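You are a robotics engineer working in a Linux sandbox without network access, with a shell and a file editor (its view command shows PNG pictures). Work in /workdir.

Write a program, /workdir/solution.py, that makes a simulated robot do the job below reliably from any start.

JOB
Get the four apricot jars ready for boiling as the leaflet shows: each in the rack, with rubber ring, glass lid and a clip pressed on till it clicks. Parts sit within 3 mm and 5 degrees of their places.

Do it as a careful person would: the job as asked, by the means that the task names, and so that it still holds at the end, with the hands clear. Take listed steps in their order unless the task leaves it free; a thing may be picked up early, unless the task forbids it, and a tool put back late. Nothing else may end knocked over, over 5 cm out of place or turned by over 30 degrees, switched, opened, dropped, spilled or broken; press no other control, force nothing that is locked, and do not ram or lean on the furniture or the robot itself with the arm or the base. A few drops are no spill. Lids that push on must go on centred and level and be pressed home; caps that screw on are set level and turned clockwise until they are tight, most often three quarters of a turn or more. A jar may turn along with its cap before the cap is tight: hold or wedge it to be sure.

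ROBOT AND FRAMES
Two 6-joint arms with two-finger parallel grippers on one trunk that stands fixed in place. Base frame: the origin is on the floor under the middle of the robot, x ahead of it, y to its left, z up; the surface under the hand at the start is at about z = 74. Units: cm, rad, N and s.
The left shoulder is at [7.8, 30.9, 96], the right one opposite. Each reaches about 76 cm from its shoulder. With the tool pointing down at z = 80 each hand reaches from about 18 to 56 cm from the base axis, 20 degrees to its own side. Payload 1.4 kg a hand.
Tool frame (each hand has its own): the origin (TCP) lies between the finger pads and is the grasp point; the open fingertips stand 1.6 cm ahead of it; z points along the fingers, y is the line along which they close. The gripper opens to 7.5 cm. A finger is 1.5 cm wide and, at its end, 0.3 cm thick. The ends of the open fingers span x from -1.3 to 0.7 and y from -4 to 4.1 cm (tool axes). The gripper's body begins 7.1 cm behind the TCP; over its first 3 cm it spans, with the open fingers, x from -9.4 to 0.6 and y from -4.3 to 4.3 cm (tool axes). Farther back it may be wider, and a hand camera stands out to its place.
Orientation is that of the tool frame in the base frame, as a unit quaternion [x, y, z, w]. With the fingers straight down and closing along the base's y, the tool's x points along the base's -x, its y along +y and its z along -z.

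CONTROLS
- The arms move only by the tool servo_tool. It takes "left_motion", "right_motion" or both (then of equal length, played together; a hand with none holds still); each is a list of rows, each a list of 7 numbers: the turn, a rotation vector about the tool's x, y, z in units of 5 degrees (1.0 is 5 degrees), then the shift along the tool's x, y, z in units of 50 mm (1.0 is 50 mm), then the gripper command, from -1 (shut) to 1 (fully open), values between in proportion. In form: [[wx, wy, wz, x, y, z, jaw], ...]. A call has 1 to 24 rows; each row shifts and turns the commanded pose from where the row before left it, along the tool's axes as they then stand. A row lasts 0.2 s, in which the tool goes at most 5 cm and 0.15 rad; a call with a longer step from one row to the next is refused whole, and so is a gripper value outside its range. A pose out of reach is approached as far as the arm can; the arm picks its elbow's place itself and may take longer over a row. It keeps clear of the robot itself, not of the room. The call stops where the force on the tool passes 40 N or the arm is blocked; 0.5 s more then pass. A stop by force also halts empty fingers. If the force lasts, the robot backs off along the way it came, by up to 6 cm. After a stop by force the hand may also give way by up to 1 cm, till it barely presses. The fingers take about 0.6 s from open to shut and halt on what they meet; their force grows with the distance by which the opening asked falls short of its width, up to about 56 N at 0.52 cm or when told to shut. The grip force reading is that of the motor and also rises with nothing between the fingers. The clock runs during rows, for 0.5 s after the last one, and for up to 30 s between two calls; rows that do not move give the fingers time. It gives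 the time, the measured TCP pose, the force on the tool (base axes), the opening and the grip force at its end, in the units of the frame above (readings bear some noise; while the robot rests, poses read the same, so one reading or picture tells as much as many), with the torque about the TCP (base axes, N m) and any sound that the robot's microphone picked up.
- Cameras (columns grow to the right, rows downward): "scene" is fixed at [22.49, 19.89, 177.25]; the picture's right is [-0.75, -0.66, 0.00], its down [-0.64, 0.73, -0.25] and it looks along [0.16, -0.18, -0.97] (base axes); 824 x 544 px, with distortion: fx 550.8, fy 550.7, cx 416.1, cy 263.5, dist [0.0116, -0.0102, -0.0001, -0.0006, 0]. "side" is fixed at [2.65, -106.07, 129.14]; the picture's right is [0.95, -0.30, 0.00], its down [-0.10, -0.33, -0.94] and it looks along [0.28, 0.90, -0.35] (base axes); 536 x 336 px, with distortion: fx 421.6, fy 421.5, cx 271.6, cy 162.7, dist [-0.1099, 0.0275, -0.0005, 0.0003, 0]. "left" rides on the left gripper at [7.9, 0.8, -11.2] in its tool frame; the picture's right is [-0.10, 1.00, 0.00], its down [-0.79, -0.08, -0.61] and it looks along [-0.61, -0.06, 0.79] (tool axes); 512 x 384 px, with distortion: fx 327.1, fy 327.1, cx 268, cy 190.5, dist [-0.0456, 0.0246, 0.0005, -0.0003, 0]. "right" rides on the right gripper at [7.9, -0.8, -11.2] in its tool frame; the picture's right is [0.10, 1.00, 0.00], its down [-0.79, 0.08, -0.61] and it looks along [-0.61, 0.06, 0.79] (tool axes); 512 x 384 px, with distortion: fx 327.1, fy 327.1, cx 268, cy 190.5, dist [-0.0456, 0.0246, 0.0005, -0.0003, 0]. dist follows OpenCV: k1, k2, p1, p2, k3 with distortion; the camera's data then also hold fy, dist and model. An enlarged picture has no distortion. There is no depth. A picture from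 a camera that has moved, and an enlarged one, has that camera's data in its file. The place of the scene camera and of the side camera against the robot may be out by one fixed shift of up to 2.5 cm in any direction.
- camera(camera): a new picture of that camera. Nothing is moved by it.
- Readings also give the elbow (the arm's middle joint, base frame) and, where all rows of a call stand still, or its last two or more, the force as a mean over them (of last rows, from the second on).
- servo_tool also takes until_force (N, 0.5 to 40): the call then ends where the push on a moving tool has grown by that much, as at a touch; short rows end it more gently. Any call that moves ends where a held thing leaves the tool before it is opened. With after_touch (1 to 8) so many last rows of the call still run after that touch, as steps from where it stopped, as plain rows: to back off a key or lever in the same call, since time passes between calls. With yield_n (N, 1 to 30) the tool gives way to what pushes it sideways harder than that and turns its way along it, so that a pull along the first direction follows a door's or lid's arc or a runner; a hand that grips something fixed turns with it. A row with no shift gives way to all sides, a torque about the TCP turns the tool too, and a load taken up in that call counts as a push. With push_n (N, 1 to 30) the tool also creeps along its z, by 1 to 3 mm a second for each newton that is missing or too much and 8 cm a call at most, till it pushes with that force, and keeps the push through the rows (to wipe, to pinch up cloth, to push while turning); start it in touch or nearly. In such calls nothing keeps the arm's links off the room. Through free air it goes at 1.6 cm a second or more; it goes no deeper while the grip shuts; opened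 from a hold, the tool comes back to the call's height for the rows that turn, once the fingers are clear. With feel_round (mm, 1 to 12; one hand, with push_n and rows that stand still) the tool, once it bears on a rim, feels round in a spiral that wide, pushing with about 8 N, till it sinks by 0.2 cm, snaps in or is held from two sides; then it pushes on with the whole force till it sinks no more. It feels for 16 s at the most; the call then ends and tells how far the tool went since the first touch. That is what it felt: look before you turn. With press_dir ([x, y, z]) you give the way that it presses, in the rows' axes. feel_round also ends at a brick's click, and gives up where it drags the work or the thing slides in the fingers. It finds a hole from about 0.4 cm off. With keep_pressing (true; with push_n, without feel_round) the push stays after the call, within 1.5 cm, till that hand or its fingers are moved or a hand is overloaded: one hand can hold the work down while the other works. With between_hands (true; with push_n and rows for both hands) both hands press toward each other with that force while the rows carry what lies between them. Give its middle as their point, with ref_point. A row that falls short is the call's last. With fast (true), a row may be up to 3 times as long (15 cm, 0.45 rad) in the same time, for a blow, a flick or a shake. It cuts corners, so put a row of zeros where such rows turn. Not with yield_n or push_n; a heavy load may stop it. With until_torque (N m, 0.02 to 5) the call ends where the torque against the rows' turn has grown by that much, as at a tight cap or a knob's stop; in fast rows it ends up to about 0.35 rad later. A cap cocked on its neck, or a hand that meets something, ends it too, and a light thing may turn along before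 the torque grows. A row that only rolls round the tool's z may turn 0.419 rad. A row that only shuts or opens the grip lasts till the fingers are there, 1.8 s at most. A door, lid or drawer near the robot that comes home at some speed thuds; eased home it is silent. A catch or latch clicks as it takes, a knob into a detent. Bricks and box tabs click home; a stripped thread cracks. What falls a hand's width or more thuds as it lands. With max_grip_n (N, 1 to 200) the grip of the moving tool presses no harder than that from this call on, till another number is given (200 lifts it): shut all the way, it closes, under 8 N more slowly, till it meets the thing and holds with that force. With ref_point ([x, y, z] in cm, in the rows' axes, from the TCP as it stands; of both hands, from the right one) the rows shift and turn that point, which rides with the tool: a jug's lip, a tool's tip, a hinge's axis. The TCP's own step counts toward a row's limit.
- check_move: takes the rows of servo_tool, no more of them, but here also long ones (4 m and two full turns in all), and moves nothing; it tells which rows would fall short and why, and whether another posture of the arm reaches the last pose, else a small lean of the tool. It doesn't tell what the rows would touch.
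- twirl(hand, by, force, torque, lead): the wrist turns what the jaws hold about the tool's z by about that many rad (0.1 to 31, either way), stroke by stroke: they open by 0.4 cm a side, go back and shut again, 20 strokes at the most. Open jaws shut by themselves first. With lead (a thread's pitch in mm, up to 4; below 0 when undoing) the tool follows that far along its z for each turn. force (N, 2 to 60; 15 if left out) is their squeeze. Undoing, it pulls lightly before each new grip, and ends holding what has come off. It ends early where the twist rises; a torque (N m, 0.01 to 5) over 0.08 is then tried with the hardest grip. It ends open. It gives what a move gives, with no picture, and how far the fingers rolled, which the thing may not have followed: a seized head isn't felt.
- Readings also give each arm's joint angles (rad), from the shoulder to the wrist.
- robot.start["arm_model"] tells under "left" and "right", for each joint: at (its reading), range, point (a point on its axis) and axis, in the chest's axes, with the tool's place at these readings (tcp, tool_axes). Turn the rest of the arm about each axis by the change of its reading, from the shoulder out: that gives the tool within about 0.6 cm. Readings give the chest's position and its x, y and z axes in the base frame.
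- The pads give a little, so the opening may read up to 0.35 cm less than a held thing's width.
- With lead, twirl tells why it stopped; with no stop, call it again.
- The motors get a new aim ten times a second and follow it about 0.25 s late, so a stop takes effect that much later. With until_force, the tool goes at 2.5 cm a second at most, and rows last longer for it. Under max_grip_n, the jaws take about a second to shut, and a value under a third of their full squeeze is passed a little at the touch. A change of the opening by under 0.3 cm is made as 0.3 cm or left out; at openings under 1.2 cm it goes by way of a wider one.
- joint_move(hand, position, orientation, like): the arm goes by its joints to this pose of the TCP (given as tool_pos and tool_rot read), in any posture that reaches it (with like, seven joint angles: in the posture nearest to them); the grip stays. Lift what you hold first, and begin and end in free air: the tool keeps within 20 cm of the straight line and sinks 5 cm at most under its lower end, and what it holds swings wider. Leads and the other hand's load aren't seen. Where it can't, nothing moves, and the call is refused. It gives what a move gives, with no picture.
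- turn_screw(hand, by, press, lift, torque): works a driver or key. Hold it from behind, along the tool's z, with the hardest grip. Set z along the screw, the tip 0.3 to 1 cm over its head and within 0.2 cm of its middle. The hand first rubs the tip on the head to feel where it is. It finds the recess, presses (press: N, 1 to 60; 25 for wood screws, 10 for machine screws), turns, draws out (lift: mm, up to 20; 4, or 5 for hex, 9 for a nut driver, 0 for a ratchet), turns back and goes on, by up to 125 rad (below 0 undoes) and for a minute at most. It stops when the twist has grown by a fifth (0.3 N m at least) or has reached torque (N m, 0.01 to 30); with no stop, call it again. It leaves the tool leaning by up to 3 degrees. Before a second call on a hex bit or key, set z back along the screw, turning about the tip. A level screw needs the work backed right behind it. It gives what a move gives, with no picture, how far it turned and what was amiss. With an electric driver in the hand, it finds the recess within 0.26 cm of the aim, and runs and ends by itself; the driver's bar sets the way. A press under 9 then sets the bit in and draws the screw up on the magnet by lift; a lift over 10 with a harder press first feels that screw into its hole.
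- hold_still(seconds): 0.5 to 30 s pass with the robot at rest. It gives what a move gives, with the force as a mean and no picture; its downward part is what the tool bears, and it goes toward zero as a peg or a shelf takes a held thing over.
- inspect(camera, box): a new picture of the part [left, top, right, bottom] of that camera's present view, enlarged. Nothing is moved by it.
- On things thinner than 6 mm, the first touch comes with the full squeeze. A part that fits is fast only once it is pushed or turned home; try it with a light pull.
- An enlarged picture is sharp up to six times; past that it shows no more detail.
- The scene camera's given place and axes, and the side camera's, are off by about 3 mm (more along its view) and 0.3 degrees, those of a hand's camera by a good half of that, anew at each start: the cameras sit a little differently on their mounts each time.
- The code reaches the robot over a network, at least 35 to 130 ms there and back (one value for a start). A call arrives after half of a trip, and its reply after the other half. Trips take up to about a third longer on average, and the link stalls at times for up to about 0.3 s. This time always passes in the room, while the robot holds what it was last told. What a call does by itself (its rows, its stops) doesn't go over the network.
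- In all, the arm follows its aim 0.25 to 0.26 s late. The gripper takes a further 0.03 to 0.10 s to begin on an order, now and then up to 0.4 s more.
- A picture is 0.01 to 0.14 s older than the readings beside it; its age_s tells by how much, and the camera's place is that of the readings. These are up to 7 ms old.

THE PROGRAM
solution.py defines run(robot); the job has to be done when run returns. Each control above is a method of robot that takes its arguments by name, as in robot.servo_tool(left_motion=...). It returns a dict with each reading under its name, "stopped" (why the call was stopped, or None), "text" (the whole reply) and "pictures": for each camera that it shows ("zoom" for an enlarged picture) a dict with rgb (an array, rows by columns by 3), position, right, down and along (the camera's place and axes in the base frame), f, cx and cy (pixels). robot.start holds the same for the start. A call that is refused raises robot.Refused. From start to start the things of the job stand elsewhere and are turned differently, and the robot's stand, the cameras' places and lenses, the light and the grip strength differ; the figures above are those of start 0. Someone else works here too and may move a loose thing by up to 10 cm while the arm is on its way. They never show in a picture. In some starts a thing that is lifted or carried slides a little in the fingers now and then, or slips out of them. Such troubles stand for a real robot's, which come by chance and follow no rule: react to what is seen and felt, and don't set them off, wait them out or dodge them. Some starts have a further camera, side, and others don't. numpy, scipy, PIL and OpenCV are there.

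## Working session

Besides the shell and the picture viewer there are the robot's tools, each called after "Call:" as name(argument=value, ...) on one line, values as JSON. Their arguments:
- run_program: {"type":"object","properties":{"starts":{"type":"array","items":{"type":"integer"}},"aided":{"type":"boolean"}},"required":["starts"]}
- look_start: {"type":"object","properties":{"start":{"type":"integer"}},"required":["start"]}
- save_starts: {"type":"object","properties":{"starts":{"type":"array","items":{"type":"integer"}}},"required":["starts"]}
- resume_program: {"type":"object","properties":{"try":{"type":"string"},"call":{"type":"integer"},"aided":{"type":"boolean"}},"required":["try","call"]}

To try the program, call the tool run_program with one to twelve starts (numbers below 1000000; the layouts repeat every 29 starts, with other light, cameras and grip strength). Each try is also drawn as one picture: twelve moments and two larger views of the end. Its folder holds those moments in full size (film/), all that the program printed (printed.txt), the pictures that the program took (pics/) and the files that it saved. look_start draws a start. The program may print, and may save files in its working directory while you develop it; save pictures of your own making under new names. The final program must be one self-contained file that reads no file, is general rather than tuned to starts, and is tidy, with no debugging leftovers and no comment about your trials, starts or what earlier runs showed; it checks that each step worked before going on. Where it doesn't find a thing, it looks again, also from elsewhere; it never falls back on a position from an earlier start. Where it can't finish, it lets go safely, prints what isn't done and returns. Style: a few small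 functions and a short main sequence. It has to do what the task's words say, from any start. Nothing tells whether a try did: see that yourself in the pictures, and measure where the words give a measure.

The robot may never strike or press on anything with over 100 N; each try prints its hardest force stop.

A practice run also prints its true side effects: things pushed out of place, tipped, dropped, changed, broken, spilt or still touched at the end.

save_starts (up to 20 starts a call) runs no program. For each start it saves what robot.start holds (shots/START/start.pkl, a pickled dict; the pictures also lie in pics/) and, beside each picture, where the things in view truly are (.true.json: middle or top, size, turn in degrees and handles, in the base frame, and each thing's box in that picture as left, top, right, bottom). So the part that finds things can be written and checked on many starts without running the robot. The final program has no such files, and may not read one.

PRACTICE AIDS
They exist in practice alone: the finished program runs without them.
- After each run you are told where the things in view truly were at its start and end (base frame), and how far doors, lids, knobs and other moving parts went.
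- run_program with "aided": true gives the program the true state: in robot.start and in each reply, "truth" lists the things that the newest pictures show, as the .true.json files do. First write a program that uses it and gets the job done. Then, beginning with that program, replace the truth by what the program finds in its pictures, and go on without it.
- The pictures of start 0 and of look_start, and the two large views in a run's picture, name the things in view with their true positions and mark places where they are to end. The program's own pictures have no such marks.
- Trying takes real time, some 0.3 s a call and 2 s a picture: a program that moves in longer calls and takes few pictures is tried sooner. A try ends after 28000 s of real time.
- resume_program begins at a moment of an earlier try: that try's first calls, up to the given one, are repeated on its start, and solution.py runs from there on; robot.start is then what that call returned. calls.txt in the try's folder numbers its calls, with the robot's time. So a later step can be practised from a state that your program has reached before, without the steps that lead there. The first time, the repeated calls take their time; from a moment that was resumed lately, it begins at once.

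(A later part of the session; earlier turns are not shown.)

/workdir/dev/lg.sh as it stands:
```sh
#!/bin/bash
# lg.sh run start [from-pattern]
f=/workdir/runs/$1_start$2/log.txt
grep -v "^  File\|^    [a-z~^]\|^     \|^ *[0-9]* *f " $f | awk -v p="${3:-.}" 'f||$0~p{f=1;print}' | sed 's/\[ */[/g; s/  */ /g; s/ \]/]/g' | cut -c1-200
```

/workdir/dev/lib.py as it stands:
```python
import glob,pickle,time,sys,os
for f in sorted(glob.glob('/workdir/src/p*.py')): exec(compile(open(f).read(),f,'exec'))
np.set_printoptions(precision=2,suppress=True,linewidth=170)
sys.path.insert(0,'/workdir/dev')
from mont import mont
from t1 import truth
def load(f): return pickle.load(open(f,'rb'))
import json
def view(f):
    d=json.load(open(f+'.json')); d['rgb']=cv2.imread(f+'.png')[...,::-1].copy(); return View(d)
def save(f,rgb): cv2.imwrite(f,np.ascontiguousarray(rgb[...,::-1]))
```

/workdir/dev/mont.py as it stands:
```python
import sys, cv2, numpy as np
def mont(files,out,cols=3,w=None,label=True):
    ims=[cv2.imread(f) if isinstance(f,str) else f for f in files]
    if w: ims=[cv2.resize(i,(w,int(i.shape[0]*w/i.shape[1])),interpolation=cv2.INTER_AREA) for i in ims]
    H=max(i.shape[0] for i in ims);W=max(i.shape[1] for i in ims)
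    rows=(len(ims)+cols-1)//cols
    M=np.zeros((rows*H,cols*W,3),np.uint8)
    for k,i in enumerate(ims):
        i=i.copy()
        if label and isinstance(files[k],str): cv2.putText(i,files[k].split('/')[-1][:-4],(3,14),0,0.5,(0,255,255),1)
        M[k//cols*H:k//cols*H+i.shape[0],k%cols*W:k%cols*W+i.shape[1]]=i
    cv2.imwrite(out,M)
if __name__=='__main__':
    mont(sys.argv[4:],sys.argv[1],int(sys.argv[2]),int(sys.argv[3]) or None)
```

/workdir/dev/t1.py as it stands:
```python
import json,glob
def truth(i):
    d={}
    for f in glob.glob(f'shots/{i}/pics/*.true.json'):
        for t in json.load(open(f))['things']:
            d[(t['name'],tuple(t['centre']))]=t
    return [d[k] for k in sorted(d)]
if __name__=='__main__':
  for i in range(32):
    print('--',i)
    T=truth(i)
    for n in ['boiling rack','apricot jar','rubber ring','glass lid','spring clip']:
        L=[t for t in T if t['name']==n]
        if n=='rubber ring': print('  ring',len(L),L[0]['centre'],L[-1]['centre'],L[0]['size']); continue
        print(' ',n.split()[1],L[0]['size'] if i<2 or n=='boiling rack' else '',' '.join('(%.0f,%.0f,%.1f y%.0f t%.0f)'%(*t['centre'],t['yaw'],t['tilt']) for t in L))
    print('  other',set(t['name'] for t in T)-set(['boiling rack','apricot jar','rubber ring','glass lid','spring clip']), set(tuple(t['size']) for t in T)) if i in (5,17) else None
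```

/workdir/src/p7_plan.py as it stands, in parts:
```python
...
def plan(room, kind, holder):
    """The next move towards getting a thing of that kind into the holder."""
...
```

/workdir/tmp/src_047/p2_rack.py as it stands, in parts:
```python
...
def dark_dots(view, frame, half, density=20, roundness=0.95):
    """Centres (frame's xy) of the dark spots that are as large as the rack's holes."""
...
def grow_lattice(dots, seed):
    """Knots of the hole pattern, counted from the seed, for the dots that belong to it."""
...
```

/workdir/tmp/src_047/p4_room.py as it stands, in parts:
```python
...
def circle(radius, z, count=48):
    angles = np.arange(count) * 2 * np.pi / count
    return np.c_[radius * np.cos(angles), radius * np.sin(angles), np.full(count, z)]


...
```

View /workdir/tmp/m.jpg

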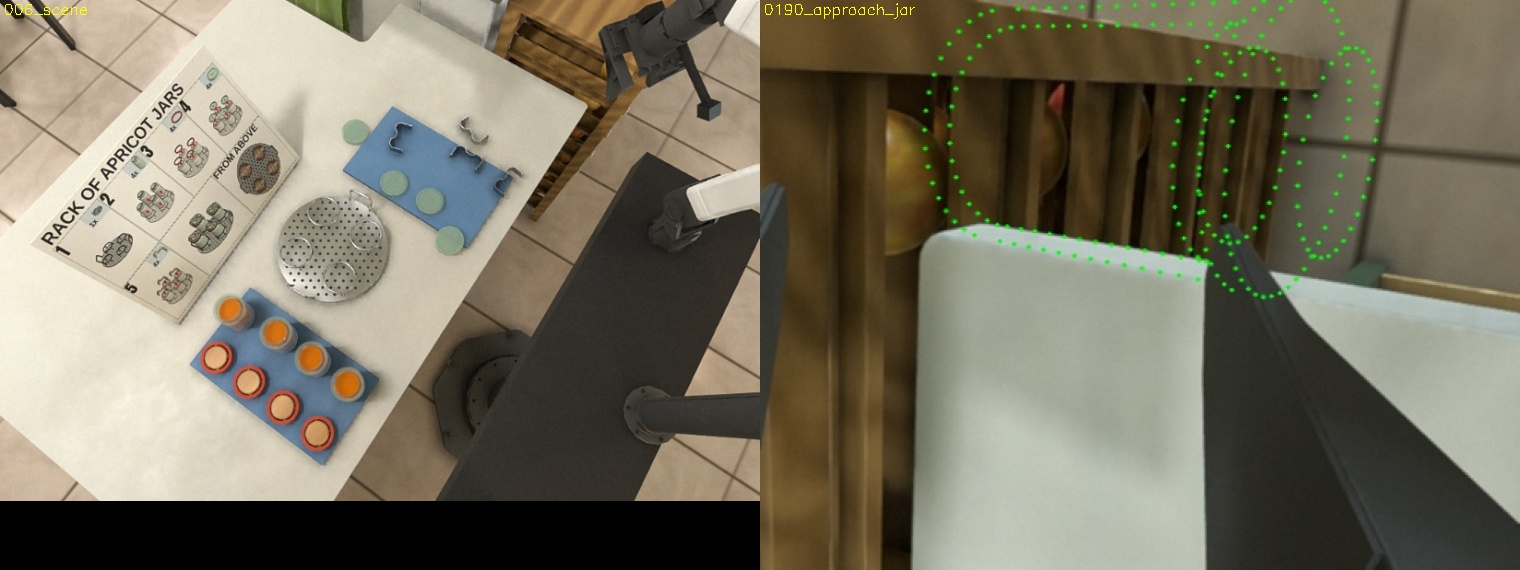

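```bash
cd /workdir && dev/lg.sh 049 66 "^ 47[0-9]" | grep -v "cal \|lowered\|  load\|seat d\|bear\|rack \[" | head -90
```

```text
 474 see approach lid s0.50 d [1.88 0.98 -0.62] r3 tilt 1.4 err [1.64 1.24 -0.01] T 0 
 474 PLAN lid 3 right [69.4 -11. 74.7] tilt 1 yaw 41 lean 42 r8.4 to [48. 17.3 83.3] yaw 45 lean 42 t 644 cpu 49
 477 see approach lid s0.50 d [-0.12 -1.04 0.18] r4 tilt 1.5 err [1.53 0.2 0.18] T 0 
 484 see pick lid s0.45 d [-0.25 0.6 0.12] r4 tilt 2.0 err [1.28 0.8 0.3] T 0 
 492 hold right 5.71 miss [0.19 0.01 0.05]
 495 load lid #0 s0.38 (0.38) w5.71 d [0.35 0.02 0.1] r [-1. -0. -0.] tilt 3.5 err [1.6 1.8 0.34] T 2
 496 see true_seat ring s0.68 d [1.44 1.42 0.44] r3 tilt 1.3 err [1.52 1.6 0.49] T 0 
 496 TROUBLE/PRINT the seat for a lid is not where it was
 499 load lid #0 s0.41 (0.41) w5.71 d [0.03 -0.01 -0.04] r [1. 0. 1.] tilt 8.9 err [1.6 1.65 -0.11] T 8
 512 SURVEY [('jar', 0, 0), ('ring', 1, 0), ('lid', 1, 0), ('clip', 4, 0)]
 512 PLAN ring 3 left [47.9 17.2 82.5] tilt 1 yaw -4 lean 14 r9.9 to [48. 17.3 82.6] yaw -21 lean 14 t 690 cpu 55
 515 see approach ring s0.56 d [0.17 -0.06 -0.06] r1 tilt 0.2 err [0.17 -0.03 -0.08] T 0 
 515 PLAN lid 3 left [53.3 -8.5 75.5] tilt 1 yaw -16 lean 38 r8.3 to [48. 17.3 83.3] yaw 0 lean 37 t 701 cpu 56
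 518 see approach lid s0.38 d [0.23 -0.34 0.14] r2 tilt 1.4 err [0.21 -0.25 0.13] T 0 
 524 see pick lid s0.40 d [-0.03 -0.31 0.01] r3 tilt 1.0 err [0.19 -0.56 0.15] T 0 
 532 hold left 5.71 miss [-0.03 -0.04 -0.17]
 535 load lid #0 s0.28 (0.28) w5.71 d [0.22 0.01 -0.18] r [0. -1. -1.] tilt 5.7 err [-0.03 -0. -0.02] T 4
 536 see true_seat ring s0.57 d [0.07 -0.24 0.07] r3 tilt 0.4 err [0.15 -0.06 0.12] T 0 
 545 see install lid s0.37 d [-0.15 0.02 0.08] r5 tilt 1.1 err [-0.1 -0.04 0.15] T 0 
 545 DONE lid true off [0.1 0. 4.2] tilt 0 yaw 
 545 PLAN clip 0 right [53.4 -14.4 75.5] tilt 90 yaw -0 lean 14 r4.8 t 740 cpu 58
 550 see approach clip s0.48 d [2.6 2.12 -0.14] r2 tilt 89.6 
 550 PLAN clip 0 right [56. -12.3 75.3] tilt 90 yaw 1 lean 16 r4.8 t 754 cpu 58
 553 see approach clip s0.52 d [-0.58 -0.45 -0.18] r1 tilt 89.8 
 556 see pick clip s0.49 d [0.47 -0.48 0.07] r1 tilt 89.1 
 566 hold right 0.78 miss [-0.01 -0.03 -0.15]
 568 load clip #0 s0.42 (0.42) w0.78 d [0.11 -0.36 -0.46] r [1. 1. -0.] tilt 89.2
 568 handover [39.02 -1.89 93.6] yaw 1 lean 76 take lean 0.52
 571 load clip #0 s0.40 (0.40) w0.78 d [0.01 -0.02 -0.06] r [-0. 0. -0.] tilt 15.4
 576 see hand_over clip s0.05 d [-0.19 -8.43 -0.39] r7 tilt 9.8 NONE
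 576 TROUBLE/PRINT a clip is not where it was seen
 577 load clip #0 s0.40 (0.40) w0.78 d [0.01 0. -0.01] r [-1. 0. 0.] tilt 14.8
 592 SURVEY [('jar', 0, 0), ('ring', 0, 0), ('lid', 0, 0), ('clip', 4, 0)]
 592 PLAN clip 0 right [46. -13.7 75.5] tilt 86 yaw -30 lean 9 r4.9 t 825 cpu 64
 595 see approach clip s0.39 d [3.17 1.7 -0.46] r4 tilt 88.9 
 595 PLAN clip 0 right [41.7 -22. 74.9] tilt 85 yaw 63 lean 25 r4.6 t 833 cpu 64
 598 see approach clip s0.54 d [-0.14 1.34 0.25] r2 tilt 84.0 err [0.01 1.1 -0.44] T 85 
 604 see pick clip s0.53 d [0.44 0.37 0.18] r1 tilt 84.7 err [0.46 1.48 -0.25] T 85 
 611 hold right 0.75 miss [-0.03 0.05 -0.04]
 613 load clip #0 s0.32 (0.32) w0.75 d [0.21 -0.35 -0.24] r [1. 2. 0.] tilt 88.2 err [-0.1 1.25 -0.44] T 88
 613 handover [33.25 -2.01 93.62] yaw 16 lean 77 take lean 0.52
 616 load clip #0 s0.49 (0.49) w0.75 d [-0.06 -0.02 0.07] r [-0. -1. -0.] tilt 15.0
 620 see hand_over clip s0.05 d [1.52 -8.61 -0.28] r5 tilt 10.5 NONE
 620 TROUBLE/PRINT a clip is not where it was seen
 621 load clip #0 s0.47 (0.47) w0.75 d [-0. -0. 0.01] r [-0. 0. -0.] tilt 14.8
 631 id clip False s0.16 [49.85 -10.97 75.58] tilt 82
 635 SURVEY [('jar', 0, 0), ('ring', 0, 0), ('lid', 0, 0), ('clip', 4, 0)]
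 635 PLAN clip 0 right [46. -13.7 75.5] tilt 86 yaw -30 lean 14 r4.8 t 904 cpu 70
 638 see approach clip s0.37 d [3.12 1.76 -0.33] r4 tilt 89.5 
 638 PLAN clip 0 right [52.7 -8.6 75.5] tilt 90 yaw 14 lean 31 r5.1 t 914 cpu 71
 641 see approach clip s0.48 d [2.5 1.87 0.26] r2 tilt 89.9 
 641 PLAN clip 0 right [55.2 -6.7 75.7] tilt 90 yaw 14 lean 10 r5.1 t 919 cpu 71
 644 see approach clip s0.44 d [-0.34 -0.42 -0.59] r1 tilt 88.9 err [2.15 1.49 -0.46] T 90 
 648 see pick clip s0.41 d [0.32 -0.03 0.2] r1 tilt 88.7 err [2.47 1.46 -0.27] T 90 
 652 hold right 0.78 miss [-0.27 -0.07 -0.02]
 654 load clip #0 s0.39 (0.39) w0.78 d [0.16 -0.35 -0.28] r [0. 2. 0.] tilt 89.4 err [1.81 1.18 -0.34] T 90
 654 handover [39.07 -10. 93.61] yaw -15 lean 76 take lean 0.61
 657 load clip #0 s0.38 (0.38) w0.78 d [0.01 -0.02 -0.02] r [-0. 0. 0.] tilt 14.7 err [2.63 0.12 1.13] T 16
 662 see hand_over clip s0.41 d [-2.88 -0.06 -0.93] r3 tilt 15.7 err [-0.18 0.05 0.31] T 16 
 666 see hand_over clip s0.38 d [-0.03 -0.2 -0.27] r3 tilt 17.7 err [-0.24 -0.17 0.04] T 16 
 673 hold left 6.55 miss [0.06 0.01 -0.22]
 679 load clip #0 s0.26 (0.26) w6.55 d [0.14 0.01 -0.14] r [-1. -0. -2.] tilt 4.7 err [0.13 -0.18 0.06] T 3
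 680 see true_seat lid s0.43 d [0.2 -0.29 0.04] r6 tilt 0.8 err [0.22 -0.17 0.04] T 0 
 685 load clip #0 s0.29 (0.29) w6.55 d [-0.04 -0. 0.02] r [0. -1. 0.] tilt 3.6 err [0.16 -0.19 0.09] T 1
 686 see true_seat lid s0.39 d [0.26 -0.3 0.03] r2 tilt 0.2 err [0.27 -0.19 0.03] T 0 
 697 slip True [-0.01 -0. -0.69] [0.4 0.4 0.1] F [0.7, -0.5, 0.0]
 707 STOP stopped in row 3 (left hand): the arm was blocked; the commanded pose is now the measured one
 713 load clip #0 s0.30 (0.30) w6.55 d [0. -0. 0.01] r [0. -0. 0.] tilt 2.8 err [0.06 -0.15 0.16] T 1
 714 see true_seat lid s0.40 d [0.19 -0.12 0.19] r1 tilt 0.7 err [0.11 -0.21 0.19] T 0 
 718 slip True [-0.02 0.03 -0.33] [0.9 0.4 0.2] F [0.2, 0.0, 0.8]
 724 SOUND heard: snap
 727 PLAN clip 2 right [38.5 -13.5 75.5] tilt 89 yaw -60 lean 14 r4.5 t 1038 cpu 74
 733 see approach clip s0.17 d [1.63 0.62 0.07] r179 tilt 90.8 NONE
 733 TROUBLE/PRINT a clip is not where it was seen
 741 SURVEY [('jar', 0, 0), ('ring', 0, 0), ('lid', 0, 0), ('clip', 3, 0)]
 741 PLAN clip 2 right [54.2 -14.9 75.6] tilt 90 yaw 31 lean 11 r4.9 t 1058 cpu 78
 744 see approach clip s0.40 d [1.78 2.03 -0.42] r2 tilt 88.8 
 744 PLAN clip 2 right [56. -12.9 75.2] tilt 89 yaw 30 lean 16 r4.7 t 1067 cpu 78
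 747 see approach clip s0.49 d [-0.2 -0.23 0.1] r1 tilt 90.0 
 751 see pick clip s0.43 d [-0.03 -0.12 0.07] r0 tilt 90.1 
 756 hold right 0.78 miss [-0.31 -0.09 -0.2]
 758 load clip #0 s0.48 (0.48) w0.78 d [0.08 -0.36 -0.27] r [1. 1. -0.] tilt 91.9
 758 handover [33.51 -2.02 99.65] yaw 15 lean 77 take lean 0.43
 761 load clip #0 s0.51 (0.51) w0.78 d [-0.03 -0.01 0.06] r [-0. -0. -0.] tilt 15.1
 765 see hand_over clip s0.18 d [0.53 0.48 -0.53] r5 tilt 17.7 NONE
 765 TROUBLE/PRINT a clip is not where it was seen
 766 load clip #0 s0.52 (0.52) w0.78 d [0.01 0. -0.] r [-0. 0. 0.] tilt 14.9
 779 SURVEY [('jar', 0, 0), ('ring', 0, 0), ('lid', 0, 0), ('clip', 3, 0)]
 779 PLAN clip 2 right [46. -13.7 75.5] tilt 86 yaw -30 lean 14 r5.0 t 1129 cpu 83
 782 see approach clip s0.44 d [3.08 1.63 -0.28] r3 tilt 88.9 
```

```bash
cd /workdir && for s in 66 62 52 58 39; do echo == $s; dev/lg.sh 049 $s | grep "cal right\|fingers \|TRAVEL" | head -12; done; dev/lg.sh 049 66 | grep "cal left"
```

```text
== 66
 24 fingers left 0.81 [0.1 0.21 -0.01]
 44 fingers right 0.78 [0.13 0.01 -0.07]
 46 cal right [46. 4. 94.] [2.84 1.3 -0.5] [0.57 2.89 -0.14] fit [0.2]
 48 cal right [31. -9. 88.] [-0.05 0.14 -0.46] [-0.38 -0.18 -0.35] fit [0.8 0.7]
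 50 cal right [44. -19. 95.] [-1.38 -2.31 0.29] [-0.05 -0.7 0.27] fit [10.6 6. 9.]
 52 cal right [24. 5. 95.] [-1.79 -3.48 -0.38] [0.08 -0.21 0.28] fit [10.6 6. 9.]
 54 cal right [43. 2. 88.] [-1.87 -1.78 -0.09] [-0.26 0.95 -0.26] fit [10.6 6. 9.]
 56 cal right [22. 12. 95.] [-2.42 -3.48 -0.35] [0.13 -0.22 0.49] fit [10.6 6. 9.]
 58 cal right [53. -18. 88.] [0. 0.27 0.32] [0.67 0.01 -0.3] fit [10.2 5.7 10.4 3.2]
 60 cal right [49. -1. 88.] [-1.05 -1.2 -0.02] [-0.65 0.94 0.88] fit [10.2 5.7 10.4 3.2]
 62 cal right [38. -14. 95.] [-0.84 -1.4 0.13] [0.08 -0.59 -0.18] fit [10.2 5.7 10.4 3.2]
 64 cal right [27. -3. 95.] [-1.4 -2.94 0.05] [1.32 -0.83 0.29] fit [10.2 5.7 10.4 3.2]
== 62
 24 fingers left 0.79 [0.05 -0.11 0.06]
 45 fingers right 0.75 [-0.19 -0.04 0.13]
 47 cal right [33. 7. 94.] [-0.9 -1.47 -0.53] [3.17 2.18 -1.59] fit [0.1]
 49 cal right [29. -7. 88.] [-0. 0.35 0.03] [-0.31 -0.07 -0.39] fit [0.6 0.6]
 51 cal right [44. -11. 88.] [0.05 0.03 0.23] [0.22 0.26 0.07] fit [1.7 1.6 2.]
 53 cal right [18. 3. 95.] [-0.12 0.02 -0.22] [0.17 -0.05 -0.2] fit [1.9 1.8 2.9 1.6]
 55 cal right [49. -3. 88.] [-0.13 -0.11 -0.03] [-0.09 0.04 0.16] fit [1.7 2. 2.9 2. 1.1]
 57 cal right [37. 6. 88.] [-0.02 -0.1 -0.19] [-0.26 0.36 0.1] fit [1.5 2.6 2.7 2.7 1.4 2.1]
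 59 cal right [15. 11. 95.] [-0.05 0.07 -0.21] [0.26 -0.1 0.06] fit [1. 2.7 3.3 1.9 2. 2.8 3.5]
== 52
 34 fingers left 0.85 [-0.3 0.2 0.25]
 39 TRAVEL the left hand has no clear way goal [26.88 44.63 88.] [0.77 -0.02 2.22 0.99 0.38 1.82] at [13.18 11.99 94.41] [-1.4 -0.32 2.2 1.28 -0.31 -1.66]
 53 fingers right 0.66 [0.31 0.01 -0.32]
 56 cal right [37. 7. 94.] [2.02 -0.1 -0.32] [-0.03 -0.77 -2.68] fit [0.1]
 58 cal right [20. -3. 95.] [-0.22 -0.11 -0.14] [-0.09 0.12 -0.34] fit [0.8 0.7]
 60 cal right [42. -11. 88.] [0.16 0.23 0.51] [0.15 -0.77 -0.34] fit [1.3 1. 1.]
 62 cal right [13. 10. 94.] [-0.09 -0.28 -0.89] [0.9 0.34 -0.28] fit [1.9 2.3 6.3 6.3]
 64 cal right [50. -10. 88.] [0.02 -0.06 0.58] [0.23 0.17 -0.1] fit [2.4 2.9 4.7 9. 5.]
 66 cal right [35. 6. 88.] [0.19 -0.06 -0.15] [-0.07 0.21 -0.07] fit [2.4 3. 5.4 8.9 5.3 2.4]
 68 cal right [34. -10. 88.] [-0.08 0.1 0.23] [-0.14 -0.16 -0.] fit [2.3 2.9 4.9 8.9 5.8 2.6 2.8]
 218 TRAVEL the left hand was held up on its way goal [27.34 42.33 82.21] [0.55 -0.07 2.54 0.5 0.21 1.39] at [26.24 41.88 85.01] [0.55 -0.15 2.47 0.69 0.2 1.36]
 471 TROUBLE/PRINT the fingers missed a ring
== 58
 24 fingers left 0.81 [0.18 -0.07 0.04]
 44 fingers right 0.82 [0.02 0.12 0.06]
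 47 cal right [39. -3. 94.] [2.04 -2.07 -0.34] [3.23 3.9 -1.19] fit [0.1]
 49 cal right [21. -7. 95.] [0.31 -0.49 -0.37] [-0.51 -0.18 -0.14] fit [0.5 0.4]
 51 cal right [50. -5. 88.] [-0.09 0.31 -0.05] [-0.05 -0.23 -0.33] fit [0.9 0.4 0.4]
 53 cal right [39. -20. 88.] [0.18 0.08 -0.11] [-0.09 -0.17 0.16] fit [1.1 0.9 0.9 1.1]
 55 cal right [17. 9. 95.] [-0.06 0.09 -0.15] [0.1 -0.02 -0.09] fit [1.3 1.5 1.2 1.2 1.5]
 57 cal right [39. 9. 88.] [-0.04 0.03 -0.07] [0.04 0.06 -0.05] fit [1.4 1.4 1.4 1.2 1.3 0.7]
 59 cal right [46. -21. 88.] [0.02 0.03 0.1] [0.12 -0.13 0.11] fit [1.2 1.3 1.8 1.1 1.7 0.9 1.7]
 305 TRAVEL the left hand has no clear way goal [31.71 15.79 85.47] [-0.29 -0.24 2.74 0.11 0.09 -1.53] at [32.43 18.07 85.76] [-0.68 -0.06 2.48 0.38 -0.24 0.93]
== 39
 24 fingers left 0.82 [-0.05 0.1 0.14]
 42 fingers right 0.75 [-0.06 -0.1 0.]
 44 cal right [44. -1. 94.] [-0.83 1.39 -0.01] [0.28 -1.25 0.3] fit [0.1]
 46 cal right [35. -16. 88.] [-0.35 0.26 0.18] [-0.06 -0.39 -0.51] fit [0.6 0.6]
 48 cal right [49. -24. 88.] [0.05 -0.01 0.25] [0.25 -0.45 -0.] fit [1.7 0.9 1.6]
 50 cal right [28. -3. 94.] [-0.12 0.04 -0.32] [0.09 0.09 -0.3] fit [2. 1.2 2.3 1.7]
 52 cal right [47. -5. 88.] [0.06 -0.08 0.] [-0.03 0.01 -0.05] fit [2.3 1. 2.3 1.6 1.]
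 54 cal right [28. 12. 88.] [0.15 -0.19 -0.56] [0.45 -0.13 0.31] fit [2.6 1.1 4.4 3.3 2.3 6.]
 56 cal right [34. 5. 88.] [-0.03 0.03 -0.3] [-0.1 0.07 -0.1] fit [2.9 1.8 4.5 3.5 2.3 5.6 2.1]
 244 TRAVEL the right hand was held up on its way goal [25.25 -51.83 81.88] [-1.03 0.97 1.32 1.45 -0.24 0.47] at [24.82 -48.19 87.06] [-1.01 0.85 1.41 1.59 -0.31 0.44]
 27 cal left [40. 15. 95.] [1.07 -0.88 0.15] [2.75 -5.51 0.06] fit [0.1]
 29 cal left [31. 33. 95.] [-0.22 -0.26 0.23] [-0.32 -0.39 0.63] fit [0.4 0.4]
 32 cal left [23. 12. 94.] [-0.34 -0.04 -0.16] [-0.21 0.87 0.45] fit [1.5 0.6 1.1]
 34 cal left [39. 16. 88.] [0.06 0.04 0.03] [0.07 -0.09 0.01] fit [1.5 0.7 1.1 0.7]
 36 cal left [27. -2. 88.] [0.23 0.09 -0.29] [-0.13 -0.15 -0.16] fit [1.6 1.3 2.2 1.5 3.]
 39 cal left [53. 19. 88.] [-0.23 0.19 0.02] [-0.07 0.39 -0.05] fit [1.5 2.2 2.9 1.8 3.1 1.7]
 41 cal left [38. 38. 95.] [0.19 -0.08 0.07] [-0.13 -0.05 0.08] fit [1.1 2. 2.7 2.3 3.1 2.2 1.7]
```

```bash
cd /workdir && ls runs/049_start66/pics | sed -n 55,100p | grep png | tr '\n' ' '; dev/py dev/mont.py tmp/m.jpg 3 480 runs/049_start66/pics/04[68]_*.png runs/049_start66/pics/05[0248]_*.png
```

```text
039_zoom.png 042_zoom.png 046_zoom.png 049_zoom.png 053_zoom.png 056_right.png 058_zoom.png 061_zoom.png 063_zoom.png 066_zoom.png 068_zoom.png 071_zoom.png 073_zoom.png 076_zoom.png 078_zoom.png 081_zoom.png 088_zoom.png 1000_zoom.png 1007_zoom.png 1015_zoom.png 1018_zoom.png 1023_zoom.png 103_zoom.png 
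```

View /workdir/tmp/m.jpg

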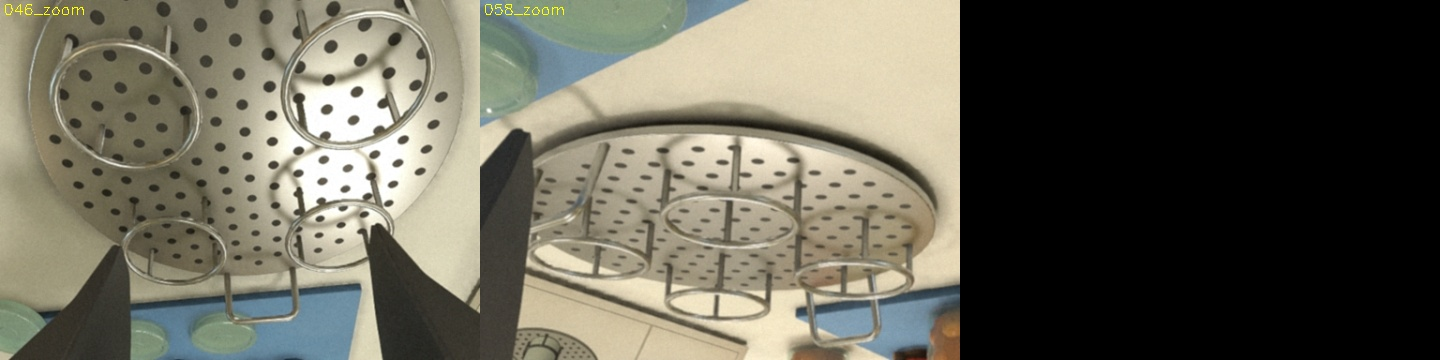

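```bash
cd /workdir && P=runs/049_start66/pics; dev/py dev/mont.py tmp/m.jpg 3 480 $P/056_right.png $P/058_zoom.png $P/061_zoom.png $P/063_zoom.png $P/066_zoom.png $P/073_zoom.png
```

```text
(no output)
```

View /workdir/tmp/m.jpg

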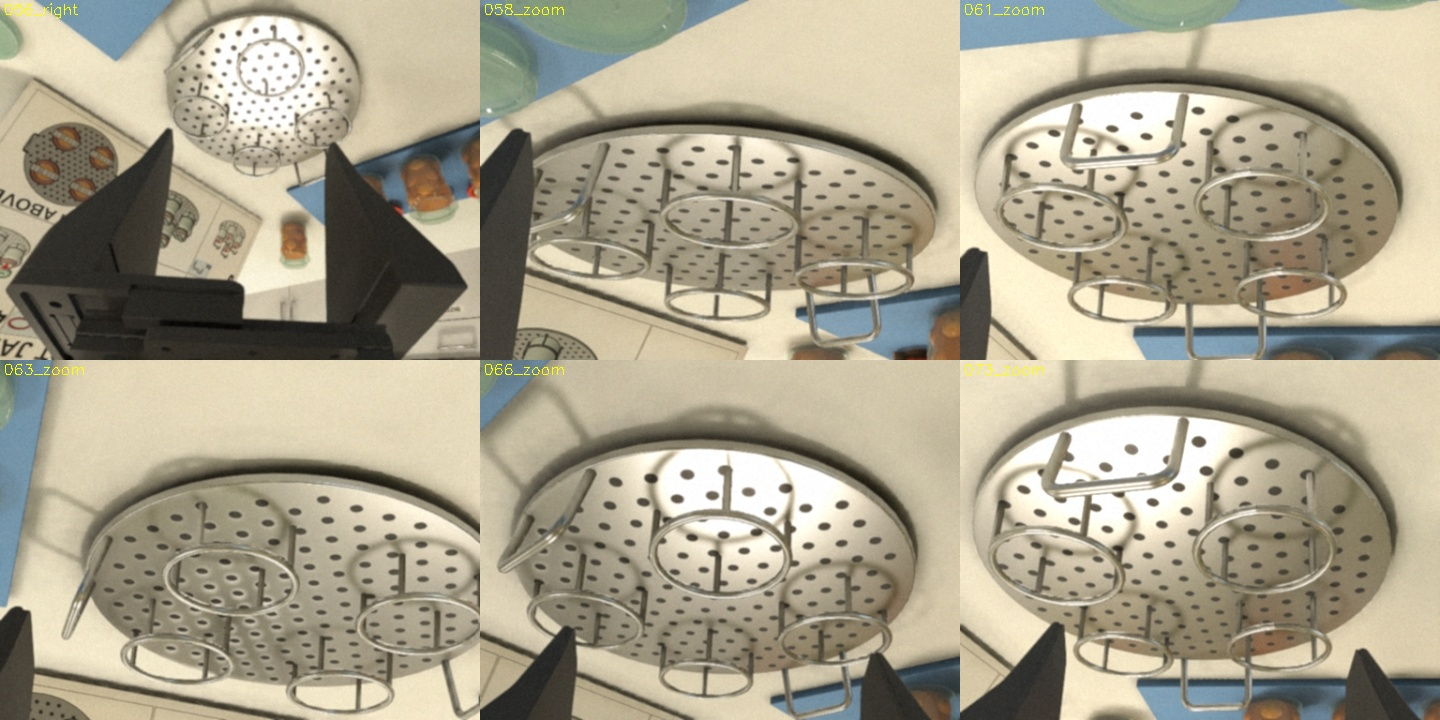

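```bash
cd /workdir && cat > tmp/a.py <<'E'
from lib import *
room,off=load('runs/049_start66/cp/'+sorted(os.listdir('runs/049_start66/cp'),key=lambda f:int(f[:-4]))[0])
v=view('runs/049_start66/pics/056_right'); rack=room.rack
dots=dark_dots(v,rack,14.0); print(len(dots))
im=v.plan(rack,14.0,20).copy()
for d in dots: cv2.circle(im,tuple(int(c) for c in (d+14)*20),7,(0,255,0),1)
gaps = cKDTree(dots).query(dots, 5)[0][:, 1:]
seeds = np.argsort(np.abs(gaps - 1.6).sum(1))[:4]
for s in seeds: print(grow_lattice(dots,s)[1].sum())
knots, good, seed = max(((*grow_lattice(dots, s), s) for s in seeds), key=lambda grown: grown[1].sum())
for d in dots[good]: cv2.circle(im,tuple(int(c) for c in (d+14)*20),9,(255,0,0),1)
knots,d=knots[good],dots[good]; offset=np.median(d-knots,0)
sc=sorted([((norm(knots+o,axis=1)<PATTERN_RADIUS).sum(),norm(o-offset).round(1),o) for o in HOLES],key=lambda s:-s[0]+0.2*s[1])[:8]; print(sc)
save('tmp/a.png',im)
E
dev/py tmp/a.py
```

```text
82
81
81
81
81
[(np.int64(81), np.float64(1.9), array([-4.8, -2.8])), (np.int64(81), np.float64(2.6), array([-7.2, -1.4])), (np.int64(80), np.float64(2.6), array([-6.4, -2.8])), (np.int64(79), np.float64(1.1), array([-5.6, -1.4])), (np.int64(78), np.float64(2.4), array([-3.2, -2.8])), (np.int64(78), np.float64(3.3), array([-4. , -4.2])), (np.int64(77), np.float64(3.4), array([-5.6, -4.2])), (np.int64(76), np.float64(0.8), array([-4. , -1.4]))]
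```

View /workdir/tmp/a.png

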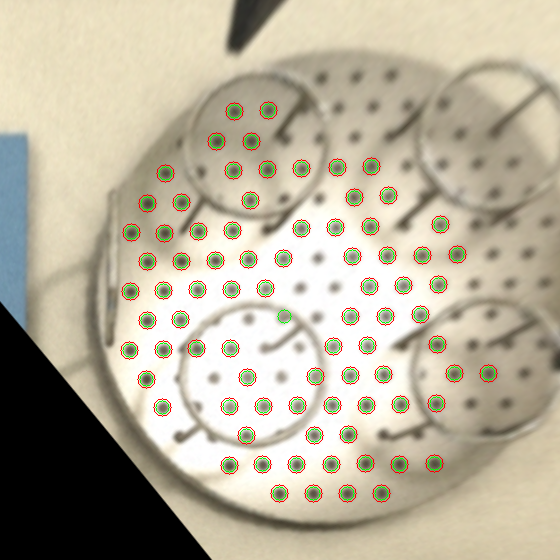

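```bash
cd /workdir && dev/lg.sh 049 52 | grep -v "cal \|lowered\|  load\|seat d\|bear\|rack \[\|see true\|see pick\|hold " | awk '$1<240 || $1>440 && $1<500 || $1>630' | head -120
```

```text
 11 id ring False s0.13 [66.3 33.1 75.77] tilt 11
 12 id ring False s0.12 [66.41 33.02 75.8] tilt 13
 13 id ring False s0.18 [65.62 34.46 75.8] tilt 15
 17 id jar False s0.23 [65.39 5.67 77.11] tilt 91
 18 id jar False s0.20 [65.84 4.01 76.06] tilt 96
 19 id jar False s0.22 [66.43 4.14 76.8] tilt 87
 27 id clip False s0.23 [18.32 52.18 76.06] tilt 11
 28 id jar False s0.34 [31.25 46.92 79.08] tilt 8
 29 id clip True s0.25 [20.64 55.71 75.08] tilt 166
 30 id jar False s0.12 [23.54 -3.54 77.8] tilt 85
 31 id jar False s0.28 [31.43 49.05 75.93] tilt 107
 32 id jar False s0.21 [32.55 39.23 77.72] tilt 68 err [-0.56 0.8 -1.44] 0
 33 id jar False s0.25 [34.51 38.52 76.53] tilt 93 err [0.61 0.16 -2.45] 0
 33 SURVEY [('jar', 3, 1), ('ring', 3, 1), ('lid', 4, 0), ('clip', 4, 0)]
 34 fingers left 0.85 [-0.3 0.2 0.25]
 39 TRAVEL the left hand has no clear way goal [26.88 44.63 88.] [0.77 -0.02 2.22 0.99 0.38 1.82] at [13.18 11.99 94.41] [-1.4 -0.32 2.2 1.28 -0.31 -1.66]
 53 fingers right 0.66 [0.31 0.01 -0.32]
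 70 PLAN jar 0 left [49.5 39.8 79.4] tilt 1 yaw 18 lean 21 r9.8 to [46.9 13.7 74.9] yaw -30 lean 20 t 120 cpu 28
 73 see approach jar s0.64 d [0.09 0.19 -0.01] r5 tilt 1.1 err [0.11 0.13 -0.01] T 0 
 82 load jar #0 s0.50 (0.50) w5.63 d [-0.28 -0.01 -0.11] r [0. -1. 0.] tilt 4.7 err [0.13 -0.09 0.21] T 3
 86 load jar #0 s0.52 (0.52) w5.63 d [-0.01 -0. 0.03] r [0. 0. 0.] tilt 4.1 err [0.33 -0.18 0.19] T 2
 97 see install jar s0.57 d [0.27 -0.08 0.03] r4 tilt 1.6 err [0.37 -0.26 0.26] T 0 
 97 DONE jar true off [-0. 0.1 -0.] tilt 0 yaw 
 97 PLAN jar 2 left [41.1 38.3 79.9] tilt 1 yaw 13 lean 21 r9.7 to [46.9 23.7 74.9] yaw 0 lean 20 t 157 cpu 30
 100 see approach jar s0.60 d [0.27 0.26 -0.48] r4 tilt 1.1 err [0.11 0.16 -0.01] T 0 
 107 load jar #0 s0.43 (0.43) w5.65 d [-0.17 -0.01 -0.12] r [0. -1. 0.] tilt 4.2 err [0.14 -0.01 0.13] T 3
 111 load jar #0 s0.42 (0.42) w5.65 d [0.01 0.02 0.03] r [-0. 0. 2.] tilt 3.4 err [0.21 -0.02 0.07] T 2
 120 see install jar s0.61 d [0.3 -0.16 0.07] r4 tilt 1.2 err [0.32 -0.09 0.22] T 0 
 120 DONE jar true off [0.1 -0. -0.] tilt 0 yaw 
 120 PLAN jar 1 left [33.3 38.3 79.9] tilt 1 yaw 43 lean 21 r9.7 to [36.9 13.6 74.9] yaw -30 lean 20 t 188 cpu 33
 123 see approach jar s0.57 d [-0.02 0.33 -0.55] r2 tilt 0.7 err [-0.12 0.24 -0.06] T 0 
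 132 load jar #0 s0.49 (0.49) w5.61 d [-0.16 -0.01 -0.08] r [1. -1. 2.] tilt 5.0 err [0.08 -0.15 0.03] T 4
 142 see install jar s0.52 d [0.36 -0.2 0.11] r3 tilt 1.5 err [0.28 -0.19 0.14] T 0 
 142 DONE jar true off [0.1 -0.1 -0.] tilt 0 yaw 
 145 id jar False s0.19 [44.54 17.92 80.08] tilt 6
 146 id jar False s0.35 [48.39 21.87 77.25] tilt 95 err [1.15 -1.45 -1.81] 0
 149 id jar False s0.30 [61.77 5.63 76.84] tilt 98
 150 id jar False s0.32 [61.68 5.69 76.9] tilt 98
 153 id jar False s0.28 [36.22 15.14 80.11] tilt 17 err [-0.84 1.68 0.61] 0
 154 id jar False s0.19 [34.12 16.87 80.04] tilt 15
 158 PLAN jar 3 left [26. 44.4 77.1] tilt 72 yaw 82 lean 42 r5.0 to [36.9 23.6 74.9] yaw -255 lean 34 t 246 cpu 40
 161 see approach jar s0.28 d [-1.22 -1.36 -0.51] r45 tilt 77.0 
 161 PLAN jar 3 left [25.7 44.7 76.4] tilt 61 yaw 82 lean 12 r5.3 to [27.5 27.5 74.] yaw 60 lean 52 t 251 cpu 42
 165 see approach jar s0.34 d [5.14 -7.32 -1.14] r94 tilt 78.9 
 165 TROUBLE/PRINT no jar can be taken
 181 id clip False s0.19 [22.57 56.24 75.05] tilt 178
 182 id jar False s0.18 [27.62 41.46 76.78] tilt 84
 183 id ring False s0.29 [25.92 48.26 75.13] tilt 3 err [0.23 0.11 -0.77] 0
 184 id ring False s0.80 [33.23 48.02 76.54] tilt 1 err [-0.26 -0.14 0.64] 0
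 185 id ring False s0.81 [33.44 48.11 75.92] tilt 0 err [-0.04 -0.04 0.02] 0
 186 id jar False s0.25 [31.25 48.02 76.68] tilt 112
 187 id jar False s0.35 [31.23 47.94 79.12] tilt 18
 188 id jar False s0.15 [24.08 47.53 79.11] tilt 11
 189 id jar False s0.36 [31.44 47.16 78.42] tilt 4
 190 id ring False s0.29 [25.9 48.22 75.13] tilt 1 err [0.22 0.07 -0.77] 0
 191 id ring False s0.29 [25.91 48.24 75.13] tilt 2 err [0.22 0.09 -0.77] 0
 192 id jar False s0.24 [30.18 47.53 77.23] tilt 81
 193 id jar False s0.23 [31.44 45.84 76.79] tilt 74
 194 id ring False s0.80 [33.21 48.01 76.57] tilt 1 err [-0.27 -0.14 0.67] 0
 194 SURVEY [('jar', 0, 1), ('ring', 3, 1), ('lid', 4, 0), ('clip', 3, 1)]
 198 id jar False s0.18 [44.93 16.6 77.71] tilt 90
 199 id jar False s0.49 [46.61 23.66 79.38] tilt 1 err [-0.38 0.01 -0.14] 0
 202 id jar False s0.29 [61.64 5.59 76.91] tilt 98
 203 id jar False s0.30 [61.64 5.57 76.9] tilt 98
 206 id jar False s0.28 [36.11 15.26 80.12] tilt 13 err [-0.92 1.79 0.62] 0
 207 id jar False s0.19 [33.32 17.77 79.79] tilt 17
 211 PLAN jar 3 left [25.9 44.3 77.3] tilt 72 yaw 81 lean 43 r5.4 to [36.9 23.7 74.9] yaw -255 lean 34 t 318 cpu 68
 214 see approach jar s0.34 d [-1.27 -3. 1.05] r77 tilt 98.2 
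 214 PLAN jar 3 left [27.7 42.3 76.2] tilt 98 yaw -49 lean 11 r6.3 to [27. 22.9 76.9] yaw 83 lean 19 t 323 cpu 69
 218 STOP stopped in row 6 (left hand): the force on the tool passed its limit at 40 N (the readings are from after the stop); the commanded pose is now the measured one
 218 TRAVEL the left hand was held up on its way goal [27.34 42.33 82.21] [0.55 -0.07 2.54 0.5 0.21 1.39] at [26.24 41.88 85.01] [0.55 -0.15 2.47 0.69 0.2 1.36]
 218 TROUBLE/PRINT the left hand was held up on its way
 236 id jar False s0.17 [27.71 41.39 76.74] tilt 83
 237 id ring False s0.27 [25.61 48.07 75.78] tilt 14 err [-0.07 -0.08 -0.12] 0
 238 id ring False s0.80 [33.24 48.02 76.52] tilt 1 err [-0.25 -0.13 0.62] 0
 239 id ring False s0.81 [33.46 48.12 75.88] tilt 0 err [-0.02 -0.03 -0.02] 0
 444 PLAN ring 3 left [25.3 48.5 75.9] tilt 19 yaw 90 lean 16 r9.6 to [36.9 23.7 82.6] yaw -3 lean 20 t 633 cpu 108
 447 see approach ring s0.67 d [-0.48 -0.32 0.09] r2 tilt 19.8 err [-0.25 0.28 0.08] T 20 
 461 see open_gap ring s0.68 d [-0.34 0.11 0.1] r5 tilt 20.4 err [-0.09 0.29 0.08] T 21 
 469 MISSED width 0.0 F [0.7, -0.9, 0.6]
 471 TROUBLE/PRINT the fingers missed a ring
 484 id clip True s0.28 [26.04 43.88 75.99] tilt 7
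 485 id ring False s0.06 [24.26 48.06 75.81] tilt 14 err [-0.03 -0.29 -0.29] 23
 486 id ring False s0.13 [66.71 33.12 75.09] tilt 11
 487 id ring False s0.12 [66.04 32.81 75.8] tilt 8
 488 id ring False s0.17 [65.6 34.46 75.83] tilt 15
 489 id ring False s0.08 [29.6 48.67 75.8] tilt 16
 490 id ring False s0.08 [29.52 48.65 75.79] tilt 13
 491 id ring False s0.15 [31.67 47.16 75.78] tilt 21
 492 id ring False s0.09 [69.41 -28.62 75.82] tilt 14
 493 id ring False s0.06 [24.27 47.7 75.79] tilt 14 err [-0.02 -0.65 -0.31] 23
 494 id ring False s0.04 [46.84 -43.21 75.79] tilt 14
 494 SURVEY [('jar', 0, 0), ('ring', 0, 1), ('lid', 4, 0), ('clip', 4, 0)]
 498 id ring False s0.21 [17.37 -44.88 75.71] tilt 19
 499 id ring False s0.21 [16.75 -44.79 75.73] tilt 19
 638 load lid #0 s0.43 (0.43) w5.71 d [0.17 -0.01 -0.01] r [1. -3. -2.] tilt 9.1 err [-0.18 0.04 0.1] T 6
 647 see install lid s0.32 d [0.01 -0.03 0.37] r28 tilt 8.7 err [-0.07 0.06 0.39] T 0 
 647 ASKEW lid
 647 PLAN lid 3 left [36.7 23.6 83.8] tilt 9 yaw -12 lean 17 r9.7 to [36.9 23.7 83.3] yaw -15 lean 26 t 883 cpu 135
 650 see approach lid s0.39 d [0.16 0.01 -0.49] r9 tilt 1.7 err [0.08 0.07 -0.11] T 0 
 650 PLAN clip 0 left [26. 43.9 76.] tilt 7 yaw 87 lean 2 r7.7 to [46.9 13.7 84.] yaw 0 lean 9 t 888 cpu 136
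 654 see approach clip s0.16 d [-2.18 1.8 -1.89] r173 tilt 170.7 NONE
 654 TROUBLE/PRINT a clip is not where it was seen
 663 id clip True s0.25 [28.65 44.1 75.07] tilt 172
 663 SURVEY [('jar', 0, 0), ('ring', 0, 0), ('lid', 0, 0), ('clip', 4, 0)]
 663 PLAN clip 0 right [41.7 -7.9 75.5] tilt 90 yaw 31 lean 14 r4.8 t 904 cpu 139
 668 see approach clip s0.44 d [-0.21 -0.1 -0.27] r1 tilt 89.1 err [-0.21 -0.13 -0.34] T 90 
 684 load clip #0 s0.45 (0.45) w0.78 d [-0.03 -0.36 -0.26] r [0. 1. 0.] tilt 89.7 err [-0.23 -0.04 0.04] T 90
 684 handover [32.75 -1.83 93.58] yaw 1 lean 76 take lean 0.43
 687 load clip #0 s0.36 (0.36) w0.78 d [-0.04 -0.01 0.07] r [-0. -0. -0.] tilt 15.3 err [-0.14 0.17 0.26] T 16
 692 see hand_over clip s0.50 d [-0.01 -0.29 -0.28] r2 tilt 17.3 err [0.03 -0.15 -0.] T 16 
 696 see hand_over clip s0.47 d [-0.05 -0.1 0.01] r1 tilt 18.4 err [-0.02 -0.27 0.11] T 16 
 709 load clip #0 s0.42 (0.42) w6.55 d [-0.13 0.01 -0.09] r [1. 1. -0.] tilt 6.6 err [0.23 -0.02 0.02] T 5
 713 load clip #0 s0.40 (0.40) w6.55 d [0.01 -0. -0.03] r [-0. -0. -0.] tilt 2.9 err [0.11 -0.08 0.01] T 1
 718 slip True [0.01 -0.02 -0.31] [-0.2 0. -0.1] F [-2.9, 0.0, 0.6]
 725 SOUND heard: snap
 728 PLAN clip 2 right [41.4 -19. 74.8] tilt 91 yaw 58 lean 16 r4.7 t 1001 cpu 143
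 734 see approach clip s0.55 d [-0.27 -0.1 -0.2] r2 tilt 90.3 
 748 load clip #0 s0.42 (0.42) w0.76 d [-0.28 -0.37 0.03] r [1. -1. 0.] tilt 91.2
 748 handover [38.26 -2.02 93.68] yaw -13 lean 76 take lean 0.34
```

```bash
cd /workdir && P=runs/049_start52/pics; dev/py dev/mont.py tmp/m.jpg 2 780 $(ls $P/*scene.png | sed -n 2p) $(ls -v $P/*_left.png | sed -n 5p)
```

```text
(no output)
```

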